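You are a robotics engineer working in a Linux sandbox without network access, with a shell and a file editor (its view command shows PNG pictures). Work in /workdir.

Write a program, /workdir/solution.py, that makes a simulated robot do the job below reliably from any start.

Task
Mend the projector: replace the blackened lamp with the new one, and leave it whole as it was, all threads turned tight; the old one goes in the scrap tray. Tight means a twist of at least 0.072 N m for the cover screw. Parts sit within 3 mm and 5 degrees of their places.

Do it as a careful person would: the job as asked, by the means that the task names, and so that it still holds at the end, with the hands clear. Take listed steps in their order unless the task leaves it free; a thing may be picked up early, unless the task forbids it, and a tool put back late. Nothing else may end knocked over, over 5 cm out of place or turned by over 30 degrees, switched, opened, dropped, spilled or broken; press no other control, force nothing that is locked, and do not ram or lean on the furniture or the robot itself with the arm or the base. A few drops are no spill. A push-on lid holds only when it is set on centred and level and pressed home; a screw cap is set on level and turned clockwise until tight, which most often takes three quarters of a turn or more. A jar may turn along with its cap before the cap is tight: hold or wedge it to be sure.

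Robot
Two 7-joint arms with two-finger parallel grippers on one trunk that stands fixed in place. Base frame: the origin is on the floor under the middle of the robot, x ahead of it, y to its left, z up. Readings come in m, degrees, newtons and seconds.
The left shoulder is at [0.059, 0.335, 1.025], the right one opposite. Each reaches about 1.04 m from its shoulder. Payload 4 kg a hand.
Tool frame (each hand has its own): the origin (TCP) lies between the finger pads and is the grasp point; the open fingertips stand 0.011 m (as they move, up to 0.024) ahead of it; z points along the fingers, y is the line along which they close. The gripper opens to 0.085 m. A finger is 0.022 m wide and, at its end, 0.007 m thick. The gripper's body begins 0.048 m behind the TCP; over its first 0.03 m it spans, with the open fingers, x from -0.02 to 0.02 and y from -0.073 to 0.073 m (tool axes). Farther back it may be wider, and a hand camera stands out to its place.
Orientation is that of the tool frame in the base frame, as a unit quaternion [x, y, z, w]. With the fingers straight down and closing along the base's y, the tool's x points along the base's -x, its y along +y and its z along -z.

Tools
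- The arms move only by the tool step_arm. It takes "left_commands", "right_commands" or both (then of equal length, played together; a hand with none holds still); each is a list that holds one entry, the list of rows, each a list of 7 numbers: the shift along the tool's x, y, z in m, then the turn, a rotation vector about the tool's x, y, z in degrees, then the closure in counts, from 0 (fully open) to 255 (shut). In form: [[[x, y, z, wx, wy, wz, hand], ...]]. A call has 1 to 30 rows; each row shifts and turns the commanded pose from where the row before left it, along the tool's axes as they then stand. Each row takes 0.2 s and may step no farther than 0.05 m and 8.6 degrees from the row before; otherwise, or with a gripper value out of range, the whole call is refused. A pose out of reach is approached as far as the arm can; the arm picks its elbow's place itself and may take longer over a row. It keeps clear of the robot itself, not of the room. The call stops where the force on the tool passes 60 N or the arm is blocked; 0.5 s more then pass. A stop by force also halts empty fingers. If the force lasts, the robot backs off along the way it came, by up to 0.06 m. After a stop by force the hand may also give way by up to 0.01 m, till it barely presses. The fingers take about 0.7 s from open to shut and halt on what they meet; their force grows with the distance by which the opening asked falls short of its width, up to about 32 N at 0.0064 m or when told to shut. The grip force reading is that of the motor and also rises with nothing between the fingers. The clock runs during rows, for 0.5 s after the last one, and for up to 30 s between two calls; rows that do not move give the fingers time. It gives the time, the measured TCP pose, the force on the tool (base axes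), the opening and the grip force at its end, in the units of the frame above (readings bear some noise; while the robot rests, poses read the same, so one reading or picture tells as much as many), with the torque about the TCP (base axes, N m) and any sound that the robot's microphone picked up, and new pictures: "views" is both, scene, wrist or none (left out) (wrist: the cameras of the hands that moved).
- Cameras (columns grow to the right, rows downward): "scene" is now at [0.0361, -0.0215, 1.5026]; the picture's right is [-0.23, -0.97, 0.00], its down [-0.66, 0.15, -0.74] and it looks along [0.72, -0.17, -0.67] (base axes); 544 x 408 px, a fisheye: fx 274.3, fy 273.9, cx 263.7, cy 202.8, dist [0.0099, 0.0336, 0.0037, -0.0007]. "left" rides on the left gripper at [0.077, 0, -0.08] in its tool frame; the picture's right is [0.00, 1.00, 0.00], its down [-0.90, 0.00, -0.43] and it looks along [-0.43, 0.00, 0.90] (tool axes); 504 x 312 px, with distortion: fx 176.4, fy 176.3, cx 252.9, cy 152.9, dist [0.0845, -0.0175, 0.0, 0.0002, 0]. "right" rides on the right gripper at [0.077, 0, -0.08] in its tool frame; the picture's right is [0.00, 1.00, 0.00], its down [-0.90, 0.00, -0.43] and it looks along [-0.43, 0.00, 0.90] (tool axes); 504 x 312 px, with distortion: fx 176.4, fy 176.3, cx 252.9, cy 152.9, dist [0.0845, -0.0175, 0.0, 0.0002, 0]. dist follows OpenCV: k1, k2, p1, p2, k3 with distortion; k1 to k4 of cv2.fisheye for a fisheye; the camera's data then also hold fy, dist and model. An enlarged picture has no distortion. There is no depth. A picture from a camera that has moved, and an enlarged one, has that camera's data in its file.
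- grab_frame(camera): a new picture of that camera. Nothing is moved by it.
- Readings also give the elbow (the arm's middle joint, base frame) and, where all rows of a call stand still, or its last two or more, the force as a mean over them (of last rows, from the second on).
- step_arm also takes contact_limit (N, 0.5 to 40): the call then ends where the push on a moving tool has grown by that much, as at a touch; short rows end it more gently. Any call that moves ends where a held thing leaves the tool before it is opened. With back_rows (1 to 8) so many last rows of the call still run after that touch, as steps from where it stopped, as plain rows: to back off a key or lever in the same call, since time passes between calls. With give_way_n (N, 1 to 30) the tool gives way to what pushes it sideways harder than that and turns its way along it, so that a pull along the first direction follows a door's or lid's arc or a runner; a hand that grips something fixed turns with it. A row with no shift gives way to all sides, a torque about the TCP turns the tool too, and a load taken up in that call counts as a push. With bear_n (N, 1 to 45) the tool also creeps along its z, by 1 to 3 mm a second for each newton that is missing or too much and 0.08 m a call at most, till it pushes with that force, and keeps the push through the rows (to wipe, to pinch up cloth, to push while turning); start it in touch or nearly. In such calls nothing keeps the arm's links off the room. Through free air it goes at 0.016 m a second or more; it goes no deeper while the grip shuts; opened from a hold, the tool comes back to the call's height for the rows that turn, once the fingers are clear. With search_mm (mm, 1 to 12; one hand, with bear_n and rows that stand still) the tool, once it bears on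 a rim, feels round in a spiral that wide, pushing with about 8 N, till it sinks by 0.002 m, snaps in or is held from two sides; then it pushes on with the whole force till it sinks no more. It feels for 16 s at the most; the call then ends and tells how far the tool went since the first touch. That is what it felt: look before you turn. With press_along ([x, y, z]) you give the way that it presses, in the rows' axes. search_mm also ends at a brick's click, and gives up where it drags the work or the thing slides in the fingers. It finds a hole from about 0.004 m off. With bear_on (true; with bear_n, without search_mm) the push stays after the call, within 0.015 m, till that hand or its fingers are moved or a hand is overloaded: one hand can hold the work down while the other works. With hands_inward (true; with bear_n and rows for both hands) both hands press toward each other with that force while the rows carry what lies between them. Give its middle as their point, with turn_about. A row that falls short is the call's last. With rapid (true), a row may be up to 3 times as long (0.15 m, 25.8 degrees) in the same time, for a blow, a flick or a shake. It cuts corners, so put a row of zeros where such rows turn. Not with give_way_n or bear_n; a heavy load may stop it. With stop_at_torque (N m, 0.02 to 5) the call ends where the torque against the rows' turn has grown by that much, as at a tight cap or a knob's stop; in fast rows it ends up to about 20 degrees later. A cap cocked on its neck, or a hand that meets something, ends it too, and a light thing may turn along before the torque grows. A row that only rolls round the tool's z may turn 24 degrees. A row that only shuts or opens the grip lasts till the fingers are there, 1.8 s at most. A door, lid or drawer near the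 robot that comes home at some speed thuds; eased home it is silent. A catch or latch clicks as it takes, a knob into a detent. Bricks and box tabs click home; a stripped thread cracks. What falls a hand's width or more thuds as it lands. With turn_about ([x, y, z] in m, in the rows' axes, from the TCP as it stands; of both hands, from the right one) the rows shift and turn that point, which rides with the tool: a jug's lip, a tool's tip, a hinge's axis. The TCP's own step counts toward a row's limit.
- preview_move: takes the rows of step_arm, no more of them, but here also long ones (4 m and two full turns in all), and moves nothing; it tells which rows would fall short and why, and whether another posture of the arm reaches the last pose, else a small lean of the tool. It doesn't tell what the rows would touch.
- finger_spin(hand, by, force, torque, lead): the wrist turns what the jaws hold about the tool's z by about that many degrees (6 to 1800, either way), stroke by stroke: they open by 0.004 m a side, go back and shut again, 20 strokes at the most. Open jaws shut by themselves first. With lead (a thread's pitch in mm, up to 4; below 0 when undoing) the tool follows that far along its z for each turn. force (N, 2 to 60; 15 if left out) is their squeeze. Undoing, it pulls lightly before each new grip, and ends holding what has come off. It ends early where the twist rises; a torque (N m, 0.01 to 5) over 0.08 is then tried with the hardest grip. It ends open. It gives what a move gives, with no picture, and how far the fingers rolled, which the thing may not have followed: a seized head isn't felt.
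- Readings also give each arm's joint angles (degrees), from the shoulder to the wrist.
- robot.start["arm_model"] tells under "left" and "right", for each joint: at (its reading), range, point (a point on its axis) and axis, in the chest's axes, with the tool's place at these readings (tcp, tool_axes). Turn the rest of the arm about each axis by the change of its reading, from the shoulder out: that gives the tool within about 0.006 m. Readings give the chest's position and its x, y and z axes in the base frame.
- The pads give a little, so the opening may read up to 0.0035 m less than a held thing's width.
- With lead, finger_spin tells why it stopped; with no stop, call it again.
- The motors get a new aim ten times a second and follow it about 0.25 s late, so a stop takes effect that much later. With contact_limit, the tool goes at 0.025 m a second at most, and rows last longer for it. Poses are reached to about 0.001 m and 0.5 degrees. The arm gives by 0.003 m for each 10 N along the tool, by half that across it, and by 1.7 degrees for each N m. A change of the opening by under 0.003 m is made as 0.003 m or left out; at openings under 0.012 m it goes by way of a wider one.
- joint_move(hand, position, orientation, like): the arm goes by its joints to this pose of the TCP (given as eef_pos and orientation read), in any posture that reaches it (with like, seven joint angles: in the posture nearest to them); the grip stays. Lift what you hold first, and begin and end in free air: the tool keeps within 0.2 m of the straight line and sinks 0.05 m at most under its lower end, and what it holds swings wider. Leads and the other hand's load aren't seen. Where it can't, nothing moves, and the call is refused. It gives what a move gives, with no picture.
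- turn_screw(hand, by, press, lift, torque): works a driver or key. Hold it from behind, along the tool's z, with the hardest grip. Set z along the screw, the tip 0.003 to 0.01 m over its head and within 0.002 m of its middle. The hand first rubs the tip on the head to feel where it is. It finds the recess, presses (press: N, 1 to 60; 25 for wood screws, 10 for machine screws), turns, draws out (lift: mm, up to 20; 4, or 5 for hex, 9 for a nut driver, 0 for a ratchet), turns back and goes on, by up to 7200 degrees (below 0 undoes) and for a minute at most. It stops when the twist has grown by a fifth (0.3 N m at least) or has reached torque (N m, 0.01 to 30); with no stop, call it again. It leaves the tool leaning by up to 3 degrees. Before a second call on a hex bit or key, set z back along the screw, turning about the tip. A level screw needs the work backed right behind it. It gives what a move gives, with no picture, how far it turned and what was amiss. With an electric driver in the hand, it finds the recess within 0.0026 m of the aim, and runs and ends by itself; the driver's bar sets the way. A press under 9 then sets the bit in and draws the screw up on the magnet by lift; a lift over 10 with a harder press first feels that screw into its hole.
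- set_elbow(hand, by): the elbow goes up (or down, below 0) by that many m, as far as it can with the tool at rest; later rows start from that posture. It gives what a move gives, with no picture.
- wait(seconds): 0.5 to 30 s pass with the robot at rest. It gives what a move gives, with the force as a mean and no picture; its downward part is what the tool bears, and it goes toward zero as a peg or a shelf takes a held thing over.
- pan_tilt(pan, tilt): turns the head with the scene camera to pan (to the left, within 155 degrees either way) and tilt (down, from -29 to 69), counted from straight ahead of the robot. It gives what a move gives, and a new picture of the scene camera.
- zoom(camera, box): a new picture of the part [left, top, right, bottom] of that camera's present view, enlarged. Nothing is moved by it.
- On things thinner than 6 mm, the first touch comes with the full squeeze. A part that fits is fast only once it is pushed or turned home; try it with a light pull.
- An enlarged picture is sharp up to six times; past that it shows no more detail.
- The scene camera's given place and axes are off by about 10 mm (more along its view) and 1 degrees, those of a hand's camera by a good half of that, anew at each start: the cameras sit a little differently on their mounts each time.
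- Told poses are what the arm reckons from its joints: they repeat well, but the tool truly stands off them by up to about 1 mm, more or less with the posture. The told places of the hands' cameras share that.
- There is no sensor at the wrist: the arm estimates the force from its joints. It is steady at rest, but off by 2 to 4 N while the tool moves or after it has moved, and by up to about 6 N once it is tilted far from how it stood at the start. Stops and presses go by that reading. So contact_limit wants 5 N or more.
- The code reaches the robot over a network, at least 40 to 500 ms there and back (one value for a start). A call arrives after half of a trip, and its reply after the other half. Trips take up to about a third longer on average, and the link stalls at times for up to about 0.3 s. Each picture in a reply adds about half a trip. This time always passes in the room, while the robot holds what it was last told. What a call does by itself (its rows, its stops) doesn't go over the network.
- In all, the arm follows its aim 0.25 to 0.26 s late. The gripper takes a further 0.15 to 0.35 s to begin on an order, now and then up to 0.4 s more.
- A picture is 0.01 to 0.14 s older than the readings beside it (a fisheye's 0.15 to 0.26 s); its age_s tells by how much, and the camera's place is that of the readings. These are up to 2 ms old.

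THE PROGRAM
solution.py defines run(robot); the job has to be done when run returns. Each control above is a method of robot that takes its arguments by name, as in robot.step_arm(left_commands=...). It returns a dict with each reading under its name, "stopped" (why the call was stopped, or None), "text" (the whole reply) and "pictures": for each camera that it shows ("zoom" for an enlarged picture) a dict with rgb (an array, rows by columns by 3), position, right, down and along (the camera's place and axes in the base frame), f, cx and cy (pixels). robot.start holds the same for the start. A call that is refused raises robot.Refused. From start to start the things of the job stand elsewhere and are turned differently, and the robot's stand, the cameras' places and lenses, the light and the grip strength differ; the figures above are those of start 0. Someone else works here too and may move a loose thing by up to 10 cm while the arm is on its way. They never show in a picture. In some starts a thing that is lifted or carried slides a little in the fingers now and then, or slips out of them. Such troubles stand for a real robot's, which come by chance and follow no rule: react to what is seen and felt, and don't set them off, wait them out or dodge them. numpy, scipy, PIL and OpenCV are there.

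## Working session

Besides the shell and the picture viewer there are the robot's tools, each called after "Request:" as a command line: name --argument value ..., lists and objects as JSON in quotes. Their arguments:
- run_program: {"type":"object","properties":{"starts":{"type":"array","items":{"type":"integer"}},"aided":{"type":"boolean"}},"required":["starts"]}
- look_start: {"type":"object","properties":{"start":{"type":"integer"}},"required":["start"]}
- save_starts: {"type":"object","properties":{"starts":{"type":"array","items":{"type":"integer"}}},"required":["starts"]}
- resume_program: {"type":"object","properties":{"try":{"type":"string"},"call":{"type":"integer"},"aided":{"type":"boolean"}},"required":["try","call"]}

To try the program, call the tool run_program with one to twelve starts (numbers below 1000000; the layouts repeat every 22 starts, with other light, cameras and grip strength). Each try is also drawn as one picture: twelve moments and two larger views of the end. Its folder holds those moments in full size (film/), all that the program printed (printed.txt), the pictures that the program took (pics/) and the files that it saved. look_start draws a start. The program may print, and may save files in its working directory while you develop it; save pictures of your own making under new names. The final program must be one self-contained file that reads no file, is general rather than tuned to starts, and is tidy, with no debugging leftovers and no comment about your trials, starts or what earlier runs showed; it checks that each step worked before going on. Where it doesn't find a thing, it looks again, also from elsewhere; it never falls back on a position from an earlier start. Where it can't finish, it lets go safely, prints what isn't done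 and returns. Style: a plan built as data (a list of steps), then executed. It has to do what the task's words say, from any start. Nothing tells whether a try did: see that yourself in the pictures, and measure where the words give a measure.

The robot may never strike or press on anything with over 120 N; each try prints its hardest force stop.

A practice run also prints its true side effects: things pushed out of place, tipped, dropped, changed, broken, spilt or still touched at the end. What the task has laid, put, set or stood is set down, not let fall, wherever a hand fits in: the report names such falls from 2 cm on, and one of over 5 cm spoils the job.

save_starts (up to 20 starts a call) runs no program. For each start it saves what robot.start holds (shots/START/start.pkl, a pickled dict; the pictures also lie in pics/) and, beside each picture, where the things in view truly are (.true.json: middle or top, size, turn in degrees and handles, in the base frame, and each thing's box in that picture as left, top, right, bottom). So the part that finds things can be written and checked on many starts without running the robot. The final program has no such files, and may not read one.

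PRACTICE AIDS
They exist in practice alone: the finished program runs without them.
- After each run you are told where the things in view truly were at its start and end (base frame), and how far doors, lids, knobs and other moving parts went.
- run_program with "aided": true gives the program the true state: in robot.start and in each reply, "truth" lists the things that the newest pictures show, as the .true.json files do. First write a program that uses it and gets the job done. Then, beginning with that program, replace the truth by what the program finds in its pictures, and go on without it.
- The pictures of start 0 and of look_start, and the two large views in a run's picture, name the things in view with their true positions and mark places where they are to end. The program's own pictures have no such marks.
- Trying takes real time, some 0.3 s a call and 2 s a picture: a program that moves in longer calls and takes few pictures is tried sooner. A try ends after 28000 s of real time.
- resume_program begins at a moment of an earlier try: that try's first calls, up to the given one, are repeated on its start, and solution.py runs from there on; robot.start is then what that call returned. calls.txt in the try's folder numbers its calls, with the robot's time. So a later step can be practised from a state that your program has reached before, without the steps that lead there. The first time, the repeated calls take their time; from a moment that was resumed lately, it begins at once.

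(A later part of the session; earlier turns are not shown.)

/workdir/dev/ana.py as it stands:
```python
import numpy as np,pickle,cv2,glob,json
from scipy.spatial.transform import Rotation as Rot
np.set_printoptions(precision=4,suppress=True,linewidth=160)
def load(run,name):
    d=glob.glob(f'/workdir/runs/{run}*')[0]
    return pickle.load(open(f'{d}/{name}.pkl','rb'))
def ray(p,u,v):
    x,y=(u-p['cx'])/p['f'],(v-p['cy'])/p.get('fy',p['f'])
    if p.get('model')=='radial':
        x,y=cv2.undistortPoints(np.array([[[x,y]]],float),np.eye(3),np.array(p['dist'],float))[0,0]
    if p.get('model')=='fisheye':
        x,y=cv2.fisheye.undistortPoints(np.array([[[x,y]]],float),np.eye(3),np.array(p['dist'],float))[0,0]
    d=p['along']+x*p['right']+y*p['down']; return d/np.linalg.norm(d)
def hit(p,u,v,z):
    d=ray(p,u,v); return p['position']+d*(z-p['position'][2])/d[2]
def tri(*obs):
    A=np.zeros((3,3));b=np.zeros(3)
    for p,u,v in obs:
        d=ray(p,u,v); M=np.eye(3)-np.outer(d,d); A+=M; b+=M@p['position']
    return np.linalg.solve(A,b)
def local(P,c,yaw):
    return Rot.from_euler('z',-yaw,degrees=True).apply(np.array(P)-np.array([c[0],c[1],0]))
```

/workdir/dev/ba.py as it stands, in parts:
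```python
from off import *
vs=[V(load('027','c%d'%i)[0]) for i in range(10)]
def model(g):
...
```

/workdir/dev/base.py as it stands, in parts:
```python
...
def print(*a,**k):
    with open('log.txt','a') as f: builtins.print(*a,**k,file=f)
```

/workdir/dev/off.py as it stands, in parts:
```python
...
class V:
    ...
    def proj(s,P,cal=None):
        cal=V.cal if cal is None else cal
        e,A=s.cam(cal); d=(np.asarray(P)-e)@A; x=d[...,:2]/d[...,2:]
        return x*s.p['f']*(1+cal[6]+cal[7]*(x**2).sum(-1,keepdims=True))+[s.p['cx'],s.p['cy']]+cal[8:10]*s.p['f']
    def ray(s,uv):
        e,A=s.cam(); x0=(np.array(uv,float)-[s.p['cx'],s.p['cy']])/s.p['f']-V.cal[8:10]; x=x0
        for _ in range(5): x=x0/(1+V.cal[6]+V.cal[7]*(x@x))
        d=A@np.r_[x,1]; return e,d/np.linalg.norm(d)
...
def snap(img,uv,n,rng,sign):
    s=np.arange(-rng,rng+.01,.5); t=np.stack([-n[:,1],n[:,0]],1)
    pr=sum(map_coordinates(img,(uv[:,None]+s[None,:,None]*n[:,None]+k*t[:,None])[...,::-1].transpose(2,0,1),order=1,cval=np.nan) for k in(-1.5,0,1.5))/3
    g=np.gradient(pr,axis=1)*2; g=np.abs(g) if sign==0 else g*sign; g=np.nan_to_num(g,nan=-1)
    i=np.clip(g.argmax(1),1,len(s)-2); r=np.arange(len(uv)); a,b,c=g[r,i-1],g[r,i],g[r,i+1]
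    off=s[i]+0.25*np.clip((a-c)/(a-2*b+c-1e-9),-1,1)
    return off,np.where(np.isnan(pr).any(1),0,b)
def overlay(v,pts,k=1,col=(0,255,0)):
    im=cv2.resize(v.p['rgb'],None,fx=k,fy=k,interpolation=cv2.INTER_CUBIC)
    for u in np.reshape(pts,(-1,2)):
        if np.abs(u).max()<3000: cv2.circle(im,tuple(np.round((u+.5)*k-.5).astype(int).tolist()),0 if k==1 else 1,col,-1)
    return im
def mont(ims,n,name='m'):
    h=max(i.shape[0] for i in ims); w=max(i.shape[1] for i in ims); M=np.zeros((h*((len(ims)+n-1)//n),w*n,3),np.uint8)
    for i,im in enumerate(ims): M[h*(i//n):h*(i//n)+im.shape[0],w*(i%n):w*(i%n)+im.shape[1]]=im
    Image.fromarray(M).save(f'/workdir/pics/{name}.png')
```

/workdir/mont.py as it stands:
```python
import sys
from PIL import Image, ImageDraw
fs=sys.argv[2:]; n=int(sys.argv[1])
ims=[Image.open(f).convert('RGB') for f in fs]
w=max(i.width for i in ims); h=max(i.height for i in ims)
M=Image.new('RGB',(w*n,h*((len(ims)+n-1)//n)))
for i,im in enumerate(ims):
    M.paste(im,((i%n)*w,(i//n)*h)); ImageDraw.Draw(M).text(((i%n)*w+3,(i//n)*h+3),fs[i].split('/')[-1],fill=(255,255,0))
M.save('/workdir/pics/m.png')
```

View /workdir/pics/m.png

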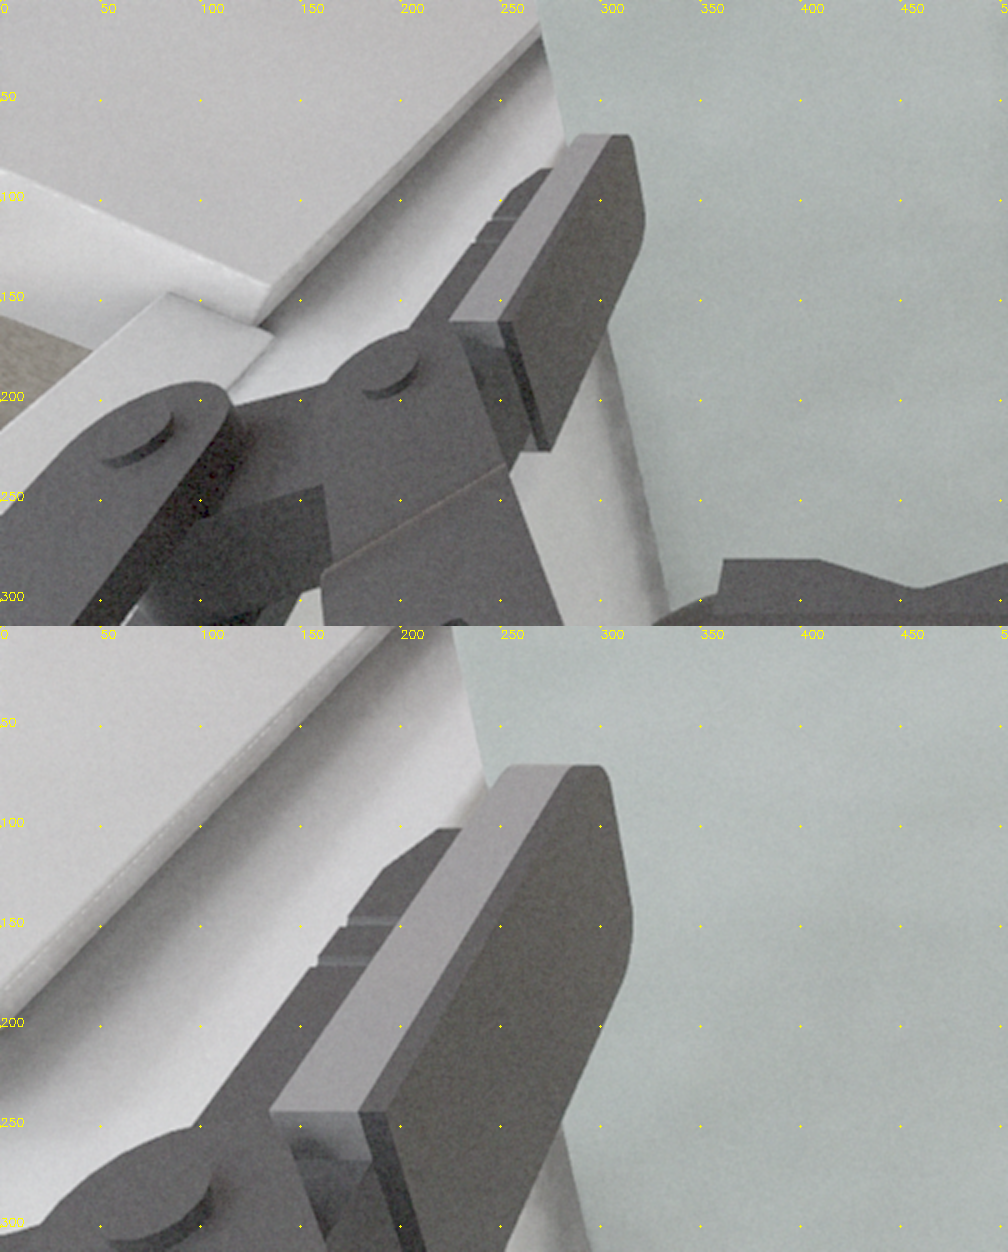

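```bash
cd /workdir/dev && python3 - <<'EOF'
from off import *
for n in ['f0','f1','f2']+['c%d'%i for i in range(10)]+['d%d'%i for i in range(6)]:
    p,L=load('027',n); R=Rot.from_quat(L['right_orientation']); d=p['position']-L['right_eef_pos']
    print(n,(1000*R.inv().apply(d)).round(1),(1000*(d-R.apply([.0768,0,-.08]))).round(1),R.inv().apply(p['along']).round(4),L['right_orientation'],p['cx'],p['cy'],p['f'])
import pickle
for i in range(6):
    s=pickle.load(open(f'../shots/{i}/start.pkl','rb'))
    for h in('left','right'):
        p=s['pictures'][h]; R=Rot.from_quat(s[h+'_orientation']); print(i,h,(1000*R.inv().apply(p['position']-s[h+'_eef_pos'])).round(1),end=' ')
    print()
EOF
```

```text
f0 [ 77.8   0.3 -80.3] [-1.   0.3  0.3] [-0.4293 -0.0044  0.9032] [-0.001, 1.0, 0.002, 0.0] 252.9 153.3 185.7
f1 [ 77.7  -0.  -80.3] [-0.9 -0.   0.3] [-0.4292 -0.0047  0.9032] [-0.001, 1.0, 0.002, 0.0] 450.2 5.7 358.1
f2 [ 77.7   0.1 -80.2] [-0.9  0.1  0.2] [-0.4291 -0.0046  0.9033] [-0.001, 1.0, 0.002, 0.0] 57.2 5.7 358.1
c0 [ 77.6  -0.1 -80.3] [-0.8 -0.1  0.3] [-0.4299 -0.0014  0.9028] [-0.001, 1.0, 0.001, 0.002] 214.7 230.4 451.8
c1 [ 77.   -0.4 -80.6] [-0.4  0.1  0.6] [-0.4304 -0.001   0.9026] [0.573, 0.82, 0.002, 0.002] 210.6 293.4 456.2
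c2 [ 76.5  -0.3 -80.5] [-0.4  0.   0.5] [-0.4309 -0.0007  0.9024] [0.939, 0.343, 0.003, 0.001] 269.8 314.8 453.4
c3 [ 76.6   0.1 -80.8] [-0.2 -0.   0.8] [-0.4303  0.001   0.9027] [0.966, -0.258, 0.003, 0.0] 307.2 265.9 455.4
c4 [ 77.2   0.6 -80.6] [-0.6 -0.3  0.6] [-0.4283  0.0007  0.9036] [-0.643, 0.766, -0.002, 0.002] 275.7 213.1 450.7
c5 [ 76.2   0.2 -80.4] [-0.7 -0.   0.4] [-0.4305  0.001   0.9027] [0.896, -0.326, -0.05, -0.297] 290.3 271.0 455.7
c6 [ 76.5   0.2 -80.9] [-0.7 -0.2  0.6] [-0.43    0.0008  0.9029] [0.921, -0.246, 0.214, -0.213] 290.3 279.1 530.2
c7 [ 77.   -0.  -80.6] [-0.2  0.2  0.6] [-0.4298  0.002   0.903 ] [0.908, 0.328, 0.201, 0.165] 278.2 309.4 455.6
c8 [ 76.8   0.1 -80.8] [-0.4 -0.2  0.7] [-0.4306 -0.      0.9025] [0.249, 0.92, 0.213, 0.214] 221.7 301.4 582.7
c9 [ 77.   -0.  -80.7] [-0.2 -0.1  0.7] [-0.4292 -0.0012  0.9032] [0.017, 1.0, 0.014, 0.017] 217.5 277.0 657.5
d0 [ 77.2   0.2 -80.9] [-0.4  0.1  0.9] [-0.4289 -0.0015  0.9034] [-0.036, 0.999, 0.016, 0.019] 218.2 232.5 563.2
d1 [ 76.7   0.2 -80.6] [-0.4  0.1  0.5] [-0.4304 -0.0011  0.9026] [-0.029, 0.916, 0.028, 0.399] 218.0 251.5 564.4
d2 [ 77.   -0.2 -80.8] [-0.2  0.2  0.8] [-0.4312 -0.0014  0.9023] [0.681, 0.732, 0.021, 0.002] 202.7 323.1 565.4
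d3 [ 76.5  -0.2 -80.7] [-0.3  0.1  0.7] [-0.4297  0.0013  0.9029] [0.999, 0.037, 0.014, -0.013] 300.6 341.5 565.4
d4 [ 76.7   0.3 -80.5] [-0.4  0.   0.5] [-0.428   0.      0.9038] [0.733, -0.68, 0.002, -0.022] 307.5 234.0 531.4
d5 [ 76.5   0.6 -80.2] [-0.7  0.   0.3] [-0.4298 -0.0014  0.9028] [0.752, -0.579, -0.199, -0.244] 309.8 264.0 565.4
0 left [ 76.8   0.5 -79.2] 0 right [ 77.6   0.3 -80.5] 
1 left [ 76.8   0.6 -78.9] 1 right [ 77.    0.3 -80.4] 
2 left [ 76.6   0.3 -79. ] 2 right [ 77.    0.4 -80.5] 
3 left [ 75.   -0.3 -74.3] 3 right [ 76.5  -0.1 -80.6] 
4 left [ 76.6  -0.5 -79.1] 4 right [ 76.6   0.5 -80.5] 
5 left [ 76.9   0.3 -79.2] 5 right [ 77.4   0.2 -80.4] 
```

```bash
cd /workdir/dev && cat >> off.py <<'EOF'
a_=np.radians(25.5); MNT=np.array([[0,1,0],[-np.cos(a_),0,-np.sin(a_)],[-np.sin(a_),0,np.cos(a_)]]).T; T0=np.array([.077,0,-.08])
def VV(run,name,h='right',local=False):
    p,L=load(run,name); v=V(p); v.R=v.A@MNT.T; v.tcp=np.array(L[h+'_eef_pos']); p['position']=v.tcp+v.R@T0; v.L=L
    if local: p['position']=T0.copy(); v.A=MNT.copy()
    return v
EOF
sed -i "s/vs=\[V(load('027','c%d'%i)\[0\])/vs=[VV('027','c%d'%i)/" ba.py; python3 ba.py "[0,1,2,3,4,5]"; echo;  python3 ba.py "[0,1,2,3,4,5,6]"; echo; python3 - <<'EOF'
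from off import *
V.cal=np.load('cal0.npy')
def on(v,uv,ax,val):
    e,d=v.ray(uv); return ((e+d*(val-e[ax])/d[ax])*1000).round(2)
v=VV('027','f3',local=True)
for n,uv in dict(near_bot=(194,243),near_mid=(250,145),tip1=(305,80),tip2=(316,138),far1=(312,178),far2=(255,305)).items(): print(n,on(v,uv,1,-.0425))
for n,uv in dict(outer_bot=(135,242),outer_top=(250,74),tiptop=(275,69.5)).items(): print(n,on(v,uv,0,.011))
v=VV('027','f1',local=True)
print('farbot',on(v,(275,225),1,-.0425))
for x in(-.0375,-.0195,-.015,-.01,0,.01,.0195,.03): print(x,[on(v,uv,0,x)[1:] for uv in((362,279.5),(410,279.5),(458,294))])
EOF
```

```text
[[  4.   4.   0.   2.   2.   2.   2.   2.   0.   2.]
 [-10. -10.  -8.  -8.  -6.  -8.  -6. -10. -10.  -8.]]
[ 0.6459 -0.0035  0.883 ] -82.91548404295358 [  7.778    2.9587  34.0588 100.2833  54.0934] cal t [-3.0656  2.6099 -0.2767] r [-0.1646  0.6283  0.2263] [0. 0. 0. 0.]
[0.41, 0.42, 0.23, 0.28, 0.4, 0.34, 0.38, 0.27, 0.44, 0.29]
[-0.08  0.07  0.39] 0.31 | [-0.22  0.06  0.27] 0.31 | [-0.01 -0.   -0.04] 0.23 | [-0.05  0.04 -0.4 ] 0.25 | [ 0.08 -0.01  0.32] 0.3 | [ 0.03  0.   -0.05] 0.34 | [ 0.32  0.03 -0.06] 0.32 | [-0.   -0.1  -0.04] 0.29 | [-0.44 -0.19  0.33] 0.3 | [ 0.04  0.05 -0.12] 0.29 | 
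[[  4.   4.   0.   2.   2.   2.   2.   2.   0.   2.]
 [-10. -10.  -8.  -8.  -6.  -8.  -6. -10. -10.  -8.]]
[ 0.6458 -0.0036  0.8831] -82.92027207436513 [ 7.7283  2.9396 33.8407 99.6509 53.7518] cal t [-3.0116  2.5311 -0.0321] r [-0.0983  0.6157  0.2246] [0.0055 0.     0.     0.    ]
[0.41, 0.41, 0.25, 0.29, 0.34, 0.35, 0.37, 0.22, 0.46, 0.28]
[-0.05  0.08  0.3 ] 0.3 | [-0.22  0.06  0.26] 0.3 | [0.   0.01 0.02] 0.26 | [-0.06  0.03 -0.42] 0.25 | [0.08 0.   0.21] 0.29 | [ 0.03 -0.01 -0.04] 0.31 | [ 0.33  0.04 -0.09] 0.3 | [-0.02 -0.07  0.03] 0.25 | [-0.44 -0.2   0.34] 0.31 | [ 0.05  0.05 -0.12] 0.3 | 
near_bot [ 13.44 -42.5  -27.17]
near_mid [ 13.56 -42.5  -11.35]
tip1 [  9.15 -42.5    9.14]
tip2 [ -2.89 -42.5    9.05]
far1 [ -7.59 -42.5    4.55]
far2 [ -6.88 -42.5  -19.66]
outer_bot [ 11.   -51.01 -24.82]
outer_top [ 11.   -50.78   8.31]
tiptop [ 11.   -47.2    9.51]
farbot [ -6.35 -42.5  -27.93]
-0.0375 [array([-26.82, -23.3 ]), array([-13.44, -23.45]), array([ -0.17, -27.09])]
-0.0195 [array([-23.  , -32.57]), array([-11.77, -32.7 ]), array([ -0.62, -35.76])]
-0.015 [array([-22.05, -34.89]), array([-11.35, -35.01]), array([ -0.74, -37.92])]
-0.01 [array([-20.99, -37.47]), array([-10.89, -37.58]), array([ -0.86, -40.33])]
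0 [array([-18.86, -42.62]), array([ -9.96, -42.72]), array([ -1.12, -45.14])]
0.01 [array([-16.74, -47.77]), array([ -9.03, -47.85]), array([ -1.37, -49.96])]
0.0195 [array([-14.73, -52.67]), array([ -8.14, -52.74]), array([ -1.61, -54.53])]
0.03 [array([-12.5 , -58.07]), array([ -7.17, -58.13]), array([ -1.88, -59.59])]
```

```bash
cd /workdir/dev && cat > fing.py <<'EOF'
from off import *
import pickle
V.cal=np.zeros(10); c0=np.load('cal0.npy'); c0[6]=0; c0[0]=-.0022; V.cal=c0
v=VV('027','f1',local=True)
def on(uv,ax,val):
    e,d=v.ray(uv); return e+d*(val-e[ax])/d[ax]
# segments ordered so that the outside lies to the left of travel in the picture (left finger)
S=[((292,67),(313,67),0,.0095),((317.5,76),(322,104),1,-.0425),((318,130),(278,220),1,-.0425),((274,225.5),(262,225.5),0,-.011),((207,162),(234,124),0,.0065),((122,202),(160,191.5),0,.0065),((257,243),(280,308),1,-.044),((3,256),(38,230),0,.0135),((365,279.5),(407,279.5),0,-.015),((414,281),(453,292.5),0,-.015)]
seg=np.array([[on(a,ax,val),on(b,ax,val)] for a,b,ax,val in S]); V.cal=np.zeros(10)
vs=[]
for i in range(24):
    s=pickle.load(open(f'../shots/{i}/start.pkl','rb'))
    for h in('left','right'):
        p=dict(s['pictures'][h]); K=np.array([[p['f'],0,p['cx']],[0,p['fy'],p['cy']],[0,0,1]]); K2=np.array([[2*p['f'],0,504],[0,2*p['f'],0],[0,0,1]])
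        m=cv2.initUndistortRectifyMap(K,p['dist'],None,K2,(1008,330),cv2.CV_32FC1); p.update(rgb=cv2.remap(p['rgb'],*m,cv2.INTER_CUBIC,borderMode=cv2.BORDER_REPLICATE),f=2*p['f'],cx=504,cy=0,position=T0.copy())
        w=V(p); w.A=MNT.copy(); vs.append(w)
for n in('f1','f2'): vs.append(VV('027',n,local=True))
NP=[4,5,10,3,6,5,8,5,6,6]
def pts(seg):
    P=np.concatenate([a+np.linspace(0,1,n)[:,None]*(b-a) for (a,b),n in zip(seg,NP)]); T=np.concatenate([[b-a]*n for (a,b),n in zip(seg,NP)])
    return np.r_[P,P*[1,-1,1]],np.r_[T,-T*[1,-1,1]]
full=lambda x:np.r_[x[:6],0,0,0,0]
def observe(w,x,seg,rng):
    P,T=pts(seg); uv=w.proj(P,full(x)); t=w.proj(P+T*.01,full(x))-uv; n=np.stack([t[:,1],-t[:,0]],1); n/=np.linalg.norm(n,axis=1)[:,None]
    off,st=snap(w.lum,uv,n,rng,1); return uv+off[:,None]*n,n,st>5
def rs(w,x,P,o): return (((w.proj(P,full(x))-o[0])*o[1]).sum(1)+x[6])*o[2]
PR=np.r_[[.004]*3,[.01]*3,.5]
X=np.zeros((len(vs),7))
for k,w in enumerate(vs):
    for rng in(30,30,20,12,6,4):
        o=observe(w,X[k],seg,rng); P=pts(seg)[0]; X[k]=least_squares(lambda x:np.r_[rs(w,x,P,o),x/PR],X[k],loss='cauchy',f_scale=rng/6,x_scale=PR).x
X[-1]=X[-2]=np.r_[c0[:6],0]; seg0=seg.copy()
from scipy.sparse import lil_matrix
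for rng in(5,4,3):
    O=[observe(w,x,seg,rng) for w,x in zip(vs,X)]; m=len(O[0][2])+7; nv=len(vs)
    def res(z):
        sg=z[:seg.size].reshape(seg.shape); XX=z[seg.size:].reshape(-1,7).copy(); XX[-1]=XX[-2]; P=pts(sg)[0]
        hard=[sg[1,0,1]+.0425,sg[1,1,1]+.0425,sg[2,0,1]+.0425,sg[2,1,1]+.0425]
        return np.r_[np.concatenate([np.r_[rs(w,x,P,o),.3*x/PR] for w,x,o in zip(vs,XX,O)]),(sg-seg0).ravel()/.03,np.array(hard)/.00005]
    z=np.r_[seg.ravel(),X.ravel()]
    for _ in range(6):
        r=res(z); J=np.zeros((len(r),len(z)))
        for j in range(seg.size): d=z.copy(); d[j]+=1e-6; J[:,j]=(res(d)-r)/1e-6
        for j in range(7):
            d=z.copy(); d[seg.size+j::7]+=1e-6; g=(res(d)-r)/1e-6
            for k in range(nv): J[k*m:(k+1)*m,seg.size+7*min(k,nv-2)+j]=g[k*m:(k+1)*m]
        wt=1/(1+(r/.4)**2); wt[nv*m:]=1
        for k in range(nv): wt[(k+1)*m-7:(k+1)*m]=1
        z=z-np.linalg.solve((J.T*wt)@J+1e-3*np.eye(len(z)),(J.T*wt)@r)
    seg=z[:seg.size].reshape(seg.shape); X=z[seg.size:].reshape(-1,7); X[-1]=X[-2]
    print('med',np.median(np.abs(r[:nv*m][r[:nv*m]!=0])))
print((seg*1000).round(2).reshape(-1,6)); k=np.r_[[1000]*3,[57.3]*3,1]
print('mean',X.mean(0)*k,'std',X.std(0)*k); print('start0 raw',X[1]*k,'zoom',X[-1]*k)
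print([round(float(np.median(np.abs(r[i*m:(i+1)*m-7]))),2) for i in range(nv)])
np.savez('fing.npz',seg=seg,X=X)
mont([overlay(vs[i],vs[i].proj(pts(seg)[0],full(X[i]))) for i in(0,7,20)],1)
EOF
time python3 fing.py
```

```text
med 0.2268384174491161
med 0.16629320326170158
med 0.1372155953429437
[[ 12.55 -43.48   7.54   8.13 -42.44  12.78]
 [ -1.87 -42.5   16.03  -4.9  -42.5   14.09]
 [-10.77 -42.5   -1.82 -10.76 -42.5  -15.02]
 [-11.18 -48.78 -24.65  -3.96 -33.46 -29.88]
 [  7.16 -55.79 -23.49   6.8  -55.92 -10.67]
 [ 14.87 -62.11 -38.91   4.24 -63.5  -27.39]
 [-13.47 -44.21 -31.47 -11.35 -44.27 -31.24]
 [ 17.36 -69.93 -40.65  17.74 -71.2  -41.14]
 [ 10.88   1.24 -47.46  10.9    3.22 -47.49]
 [ 12.24   1.8  -49.7   11.39  -1.67 -48.6 ]]
mean [-0.6053  0.3871  0.3679 -0.002   0.2039  0.0502  0.0437] std [2.9475 2.8776 5.5212 0.4051 0.364  0.5965 0.5109]
start0 raw [-2.7387  2.7345  1.7411 -0.0989  0.8648 -0.773  -0.0128] zoom [-2.3485  2.4118  1.6758 -0.2225  0.6401 -0.6937  0.2023]
[0.0, 0.1, 0.0, 0.0, 0.06, 0.0, 0.08, 0.0, 0.05, 0.0, 0.05, 0.12, 0.05, 0.04, 0.08, 0.05, 0.04, 0.05, 0.0, 0.08, 0.12, 0.08, 0.08, 0.07, 0.0, 0.0, 0.0, 0.06, 0.03, 0.05, 0.0, 0.0, 0.01, 0.07, 0.0, 0.08, 0.06, 0.05, 0.06, 0.06, 0.05, 0.07, 0.0, 0.0, 0.07, 0.06, 0.09, 0.07, 0.0, 0.0]
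real	0m6.253s
user	0m8.381s
sys	0m0.359s
```

```bash
cd /workdir/dev && python3 - <<'EOF'
s=open('fing.py').read()
s=s.replace("V.cal=np.zeros(10)\nvs=[]","""V.cal=np.zeros(10)
AX=[1,0,2,1,2,None,None,None,1,None]
for i,a in enumerate(AX):
    if a is not None:
        for j in range(3):
            if j!=a: seg[i,:,j]=seg[i,:,j].mean()
print((seg*1000).round(1).reshape(-1,6))
vs=[]""")
s=s.replace("""hard=[sg[1,0,1]+.0425,sg[1,1,1]+.0425,sg[2,0,1]+.0425,sg[2,1,1]+.0425]""","""hard=[sg[1,0,1]+.0425,sg[2,0,1]+.0425]
        for i,a in enumerate(AX):
            dd=seg0[i,1]-seg0[i,0]; dd/=np.linalg.norm(dd); hard+=list((sg[i]-seg0[i])@dd*.1)
            if a is not None: hard+=[(sg[i,1]-sg[i,0])[j] for j in range(3) if j!=a]
            else: hard+=[(sg[i,1]-sg[i,0])[0]] if i!=6 else []""")
s=s.replace("print([round(float(np.median","print([int(o[2].sum()) for o in O]); print([round(float(np.median")
open('fing.py','w').write(s)
EOF
python3 fing.py
```

```text
[[  9.5 -50.2  11.4   9.5 -43.7  11.4]
 [  6.6 -42.5  10.3  -3.9 -42.5  10.3]
 [ -8.5 -42.5   3.6  -8.5 -42.5 -25.8]
 [-11.  -44.2 -25.3 -11.  -47.2 -25.3]
 [  6.5 -57.6 -21.6   6.5 -57.6  -9.6]
 [  6.5 -69.  -31.4   6.5 -62.9 -29.1]
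 [ -6.3 -44.  -32.2 -31.9 -44.  -32.6]
 [ 13.5 -73.6 -45.8  13.5 -72.3 -41.6]
 [-15.  -20.6 -35.2 -15.  -11.2 -35.2]
 [-15.   -9.6 -35.6 -15.   -1.  -37.9]]
med 0.2496733418714024
med 0.18506000260134914
med 0.1656975759064
[[  9.83 -50.17  10.38   9.84 -43.67  10.39]
 [  6.6  -42.5   12.13  -3.94 -42.49  12.14]
 [-10.73 -42.5    3.56 -10.73 -42.49 -25.79]
 [-10.71 -44.3  -25.09 -10.73 -47.1  -25.12]
 [  7.06 -55.87 -21.59   7.04 -55.84  -9.61]
 [  7.09 -68.56 -32.55   7.09 -62.45 -30.33]
 [ -6.31 -41.98 -32.72 -31.37 -14.76 -65.81]
 [ 11.73 -73.19 -45.9   11.73 -73.82 -41.1 ]
 [  9.66 -20.61 -46.73   9.65 -11.23 -46.74]
 [  9.67 -12.37 -45.8    9.66  -3.66 -47.86]]
mean [-0.5144  0.4066  0.4011  0.0551  0.179   0.0973 -0.0303] std [3.1723 3.1078 5.6175 0.8379 0.488  0.8678 0.4267]
start0 raw [-2.0806  2.7255  1.6531 -0.0529  0.5952 -0.6315 -0.1043] zoom [-2.4337  2.5719  1.6528 -0.07    0.6806 -0.6932  0.1244]
[70, 94, 51, 65, 93, 71, 88, 72, 78, 68, 100, 88, 85, 85, 99, 90, 94, 90, 70, 94, 92, 97, 94, 97, 44, 66, 44, 85, 68, 89, 69, 45, 62, 84, 64, 90, 80, 90, 92, 90, 97, 97, 66, 49, 90, 96, 90, 83, 48, 50]
[0.04, 0.13, 0.0, 0.04, 0.13, 0.07, 0.09, 0.07, 0.08, 0.03, 0.14, 0.12, 0.07, 0.09, 0.15, 0.1, 0.1, 0.1, 0.03, 0.15, 0.1, 0.13, 0.1, 0.11, 0.0, 0.04, 0.0, 0.11, 0.03, 0.09, 0.03, 0.0, 0.03, 0.09, 0.01, 0.1, 0.07, 0.1, 0.13, 0.17, 0.12, 0.14, 0.02, 0.0, 0.12, 0.13, 0.12, 0.09, 0.0, 0.0]
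```

View /workdir/pics/m.png

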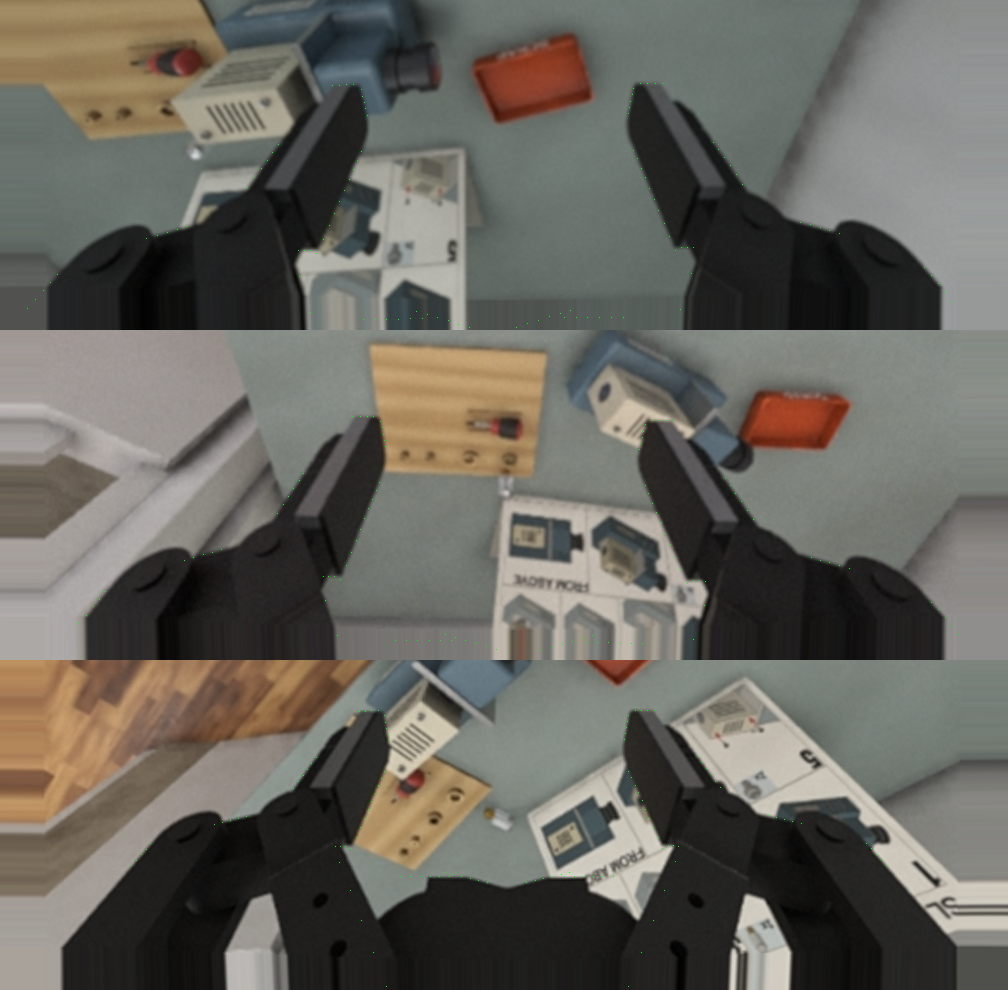

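```bash
cd /workdir/dev && python3 - <<'EOF'
s=open('fing.py').read()
a=s.index("V.cal=np.zeros(10); c0"); b=s.index("vs=[]")
s=s[:a]+"""c0=np.r_[-.0022,.0026,.0016,0,.011,-.011,0,0,0,0]
seg=np.array([[9.8,-49.3,9.3,9.8,-43.7,9.3],[6,-42.5,11,-5,-42.5,11],[-11,-42.5,3,-11,-42.5,-24],[-11,-43.5,-26.3,-11,-46,-26.3],[7.06,-55.86,-22,7.06,-55.86,-11],[7.1,-68.5,-33.6,7.1,-62.4,-31.4],
 [11,-44,-23,11,-44,4],[11,-49,-26.3,11,-45,-26.3],[11,-50,-8,11,-50,-24],[9.66,-17,-47.8,9.66,-9,-47.8]]).reshape(-1,2,3)/1000
AX=[1,0,2,1,2,None,2,1,2,1]
"""+s[b:]
s=s.replace("NP=[4,5,10,3,6,5,8,5,6,6]","NP=[4,5,10,2,6,5,10,3,6,6]").replace("st>5","st>2")
s=s.replace("hard=[sg[1,0,1]+.0425,sg[2,0,1]+.0425]","hard=[sg[1,0,1]+.0425,sg[2,0,1]+.0425,sg[1,0,2]-.011,sg[2,0,0]+sg[6,0,0],sg[6,0,0]-sg[7,0,0],sg[6,0,0]-sg[8,0,0],sg[2,0,0]-sg[3,0,0]]")
s=s.replace("for rng in(30,30,20,12,6,4):\n        o=observe(w,X[k],seg,rng);","for rng in(36,30,20,12,6,4):\n        o=observe(w,X[k],seg,rng)\n        if rng>10: o=(o[0],o[1],o[2]&np.tile(np.repeat(np.arange(10)<6,NP),2))\n        0;")
s=s.replace("PR=np.r_[[.004]*3,[.01]*3,.5]","PR=np.r_[.003,.003,.006,[.007]*3,.5]")
open('fing.py','w').write(s)
EOF
python3 fing.py; python3 - <<'EOF'
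import numpy as np; np.set_printoptions(precision=2,suppress=True,linewidth=150)
X=np.load('/workdir/dev/fing.npz')['X']; X=X*np.r_[[1000]*3,[57.3]*3,1]; print(X[np.argsort(-np.abs(X[:,3:6]).max(1))[:5]]); print(np.abs(X).max(0))
EOF
```

```text
med 0.1228778487741425
med 0.11613387533425812
med 0.11519680915870771
[[  9.57 -49.3    9.38   9.56 -43.7    9.37]
 [  6.   -42.5   11.    -5.   -42.5   11.  ]
 [-10.91 -42.5    3.   -10.91 -42.48 -24.  ]
 [-10.91 -43.54 -26.24 -10.92 -45.96 -26.27]
 [  7.02 -55.78 -21.99   6.99 -55.75 -11.01]
 [  7.01 -68.44 -33.77   7.01 -62.34 -31.56]
 [ 10.91 -43.96 -23.    10.9  -43.95   4.  ]
 [ 10.91 -48.86 -26.39  10.95 -45.13 -26.33]
 [ 10.91 -49.06  -8.    10.91 -49.05 -24.  ]
 [  9.52 -17.   -47.93   9.52  -9.   -47.93]]
mean [-0.7438  0.7138  0.3408  0.0149  0.1764 -0.0399 -0.1141] std [3.3037 3.2452 6.2548 0.3415 0.3358 0.4551 0.2045]
start0 raw [-2.3656  3.3259  0.7033 -0.1025  0.7086 -0.7079 -0.1487] zoom [-2.2834  3.2356  0.6429 -0.0626  0.6231 -0.6667  0.054 ]
[100, 109, 100, 101, 109, 101, 108, 100, 106, 98, 111, 110, 109, 108, 111, 109, 109, 111, 101, 111, 110, 111, 110, 110, 100, 100, 100, 109, 98, 110, 101, 102, 101, 110, 100, 109, 105, 110, 110, 111, 108, 109, 101, 99, 112, 108, 110, 111, 55, 56]
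[0.09, 0.11, 0.1, 0.08, 0.14, 0.16, 0.11, 0.09, 0.1, 0.09, 0.09, 0.09, 0.12, 0.11, 0.11, 0.1, 0.07, 0.11, 0.09, 0.12, 0.11, 0.09, 0.11, 0.1, 0.08, 0.08, 0.09, 0.12, 0.09, 0.11, 0.09, 0.12, 0.15, 0.1, 0.1, 0.09, 0.09, 0.12, 0.1, 0.2, 0.09, 0.1, 0.1, 0.15, 0.12, 0.09, 0.12, 0.12, 0.0, 0.0]
[[-4.42 -4.24  4.42  1.05  0.26 -0.19 -0.34]
 [ 1.44  0.79 -7.54  0.18  0.85 -0.69 -0.09]
 [-3.6  -4.06 -1.24  0.57  0.18 -0.85 -0.41]
 [-6.35  0.14 10.51  0.5   0.07 -0.84  0.06]
 [-5.83  5.29 -0.58 -0.21 -0.57 -0.84  0.03]]
[ 7.9   7.24 13.35  1.05  0.85  0.85  0.55]
```

```bash
cd /workdir && python3 -c "
import numpy as np
X=np.load('dev/fing.npz')['X']; np.save('dev/cal0.npy',np.r_[X[-1][:6],0,0,0,0])"; R=runs/027_start0; python3 mont.py 3 $R/d[0-5].png $R/l[0-4].png $R/b0.png
```

```text
(no output)
```

View /workdir/pics/m.png

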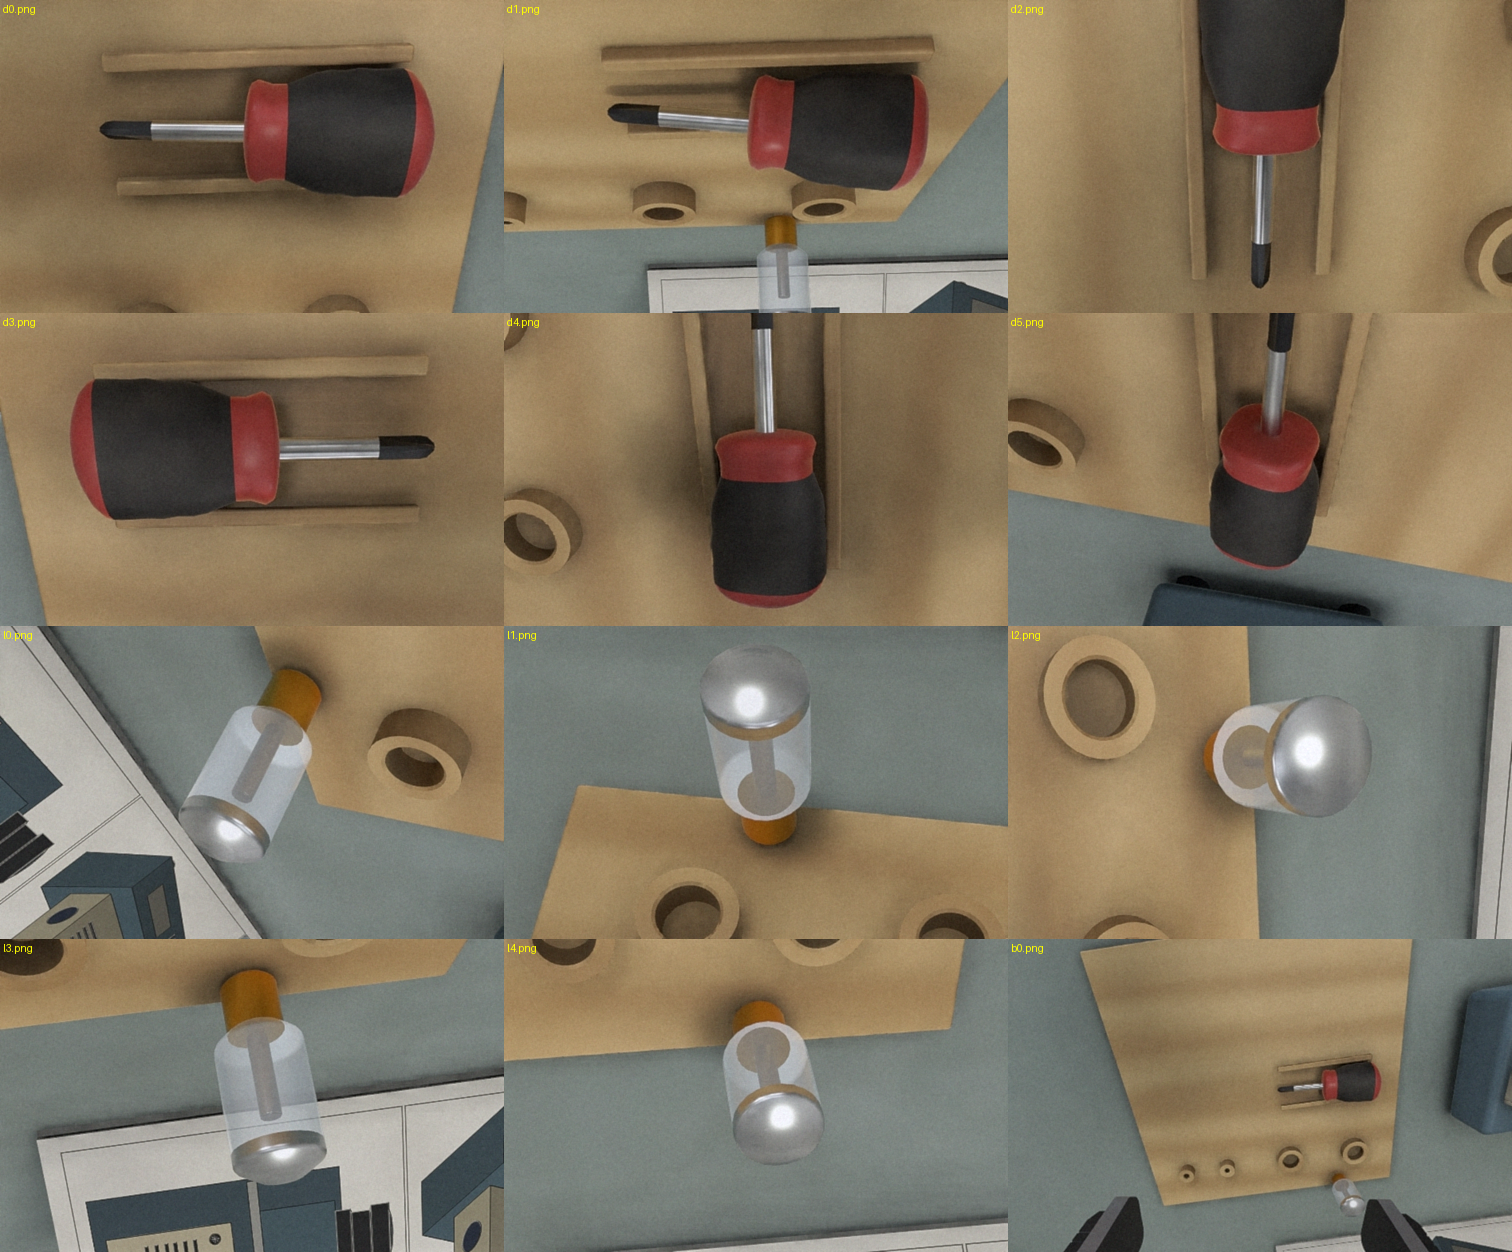

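```bash
cd /workdir && ls runs/011*/*.pkl runs/012*/*.pkl runs/013*/*.pkl | tr '\n' ' '; python3 mont.py 4 $(ls runs/011*/*.pkl runs/012*/*.pkl runs/013*/*.pkl | grep -v '/f.pkl' | sed 's/pkl/png/' | head -16)
```

```text
runs/011_start0/a0.pkl runs/011_start0/a1.pkl runs/011_start0/a1_full.pkl runs/011_start0/a2.pkl runs/011_start0/a3.pkl runs/011_start0/a4.pkl runs/011_start0/a5.pkl runs/011_start0/a6.pkl runs/011_start0/a6_full.pkl runs/012_start0/a0.pkl runs/012_start0/a1.pkl runs/012_start0/a1_full.pkl runs/012_start0/a3.pkl runs/012_start0/a4.pkl runs/012_start0/a5.pkl runs/012_start0/a6.pkl runs/012_start0/a6_full.pkl runs/013_start0/a0.pkl runs/013_start0/a1.pkl runs/013_start0/a2.pkl runs/013_start0/a2_full.pkl runs/013_start0/a3.pkl runs/013_start0/f.pkl 
```

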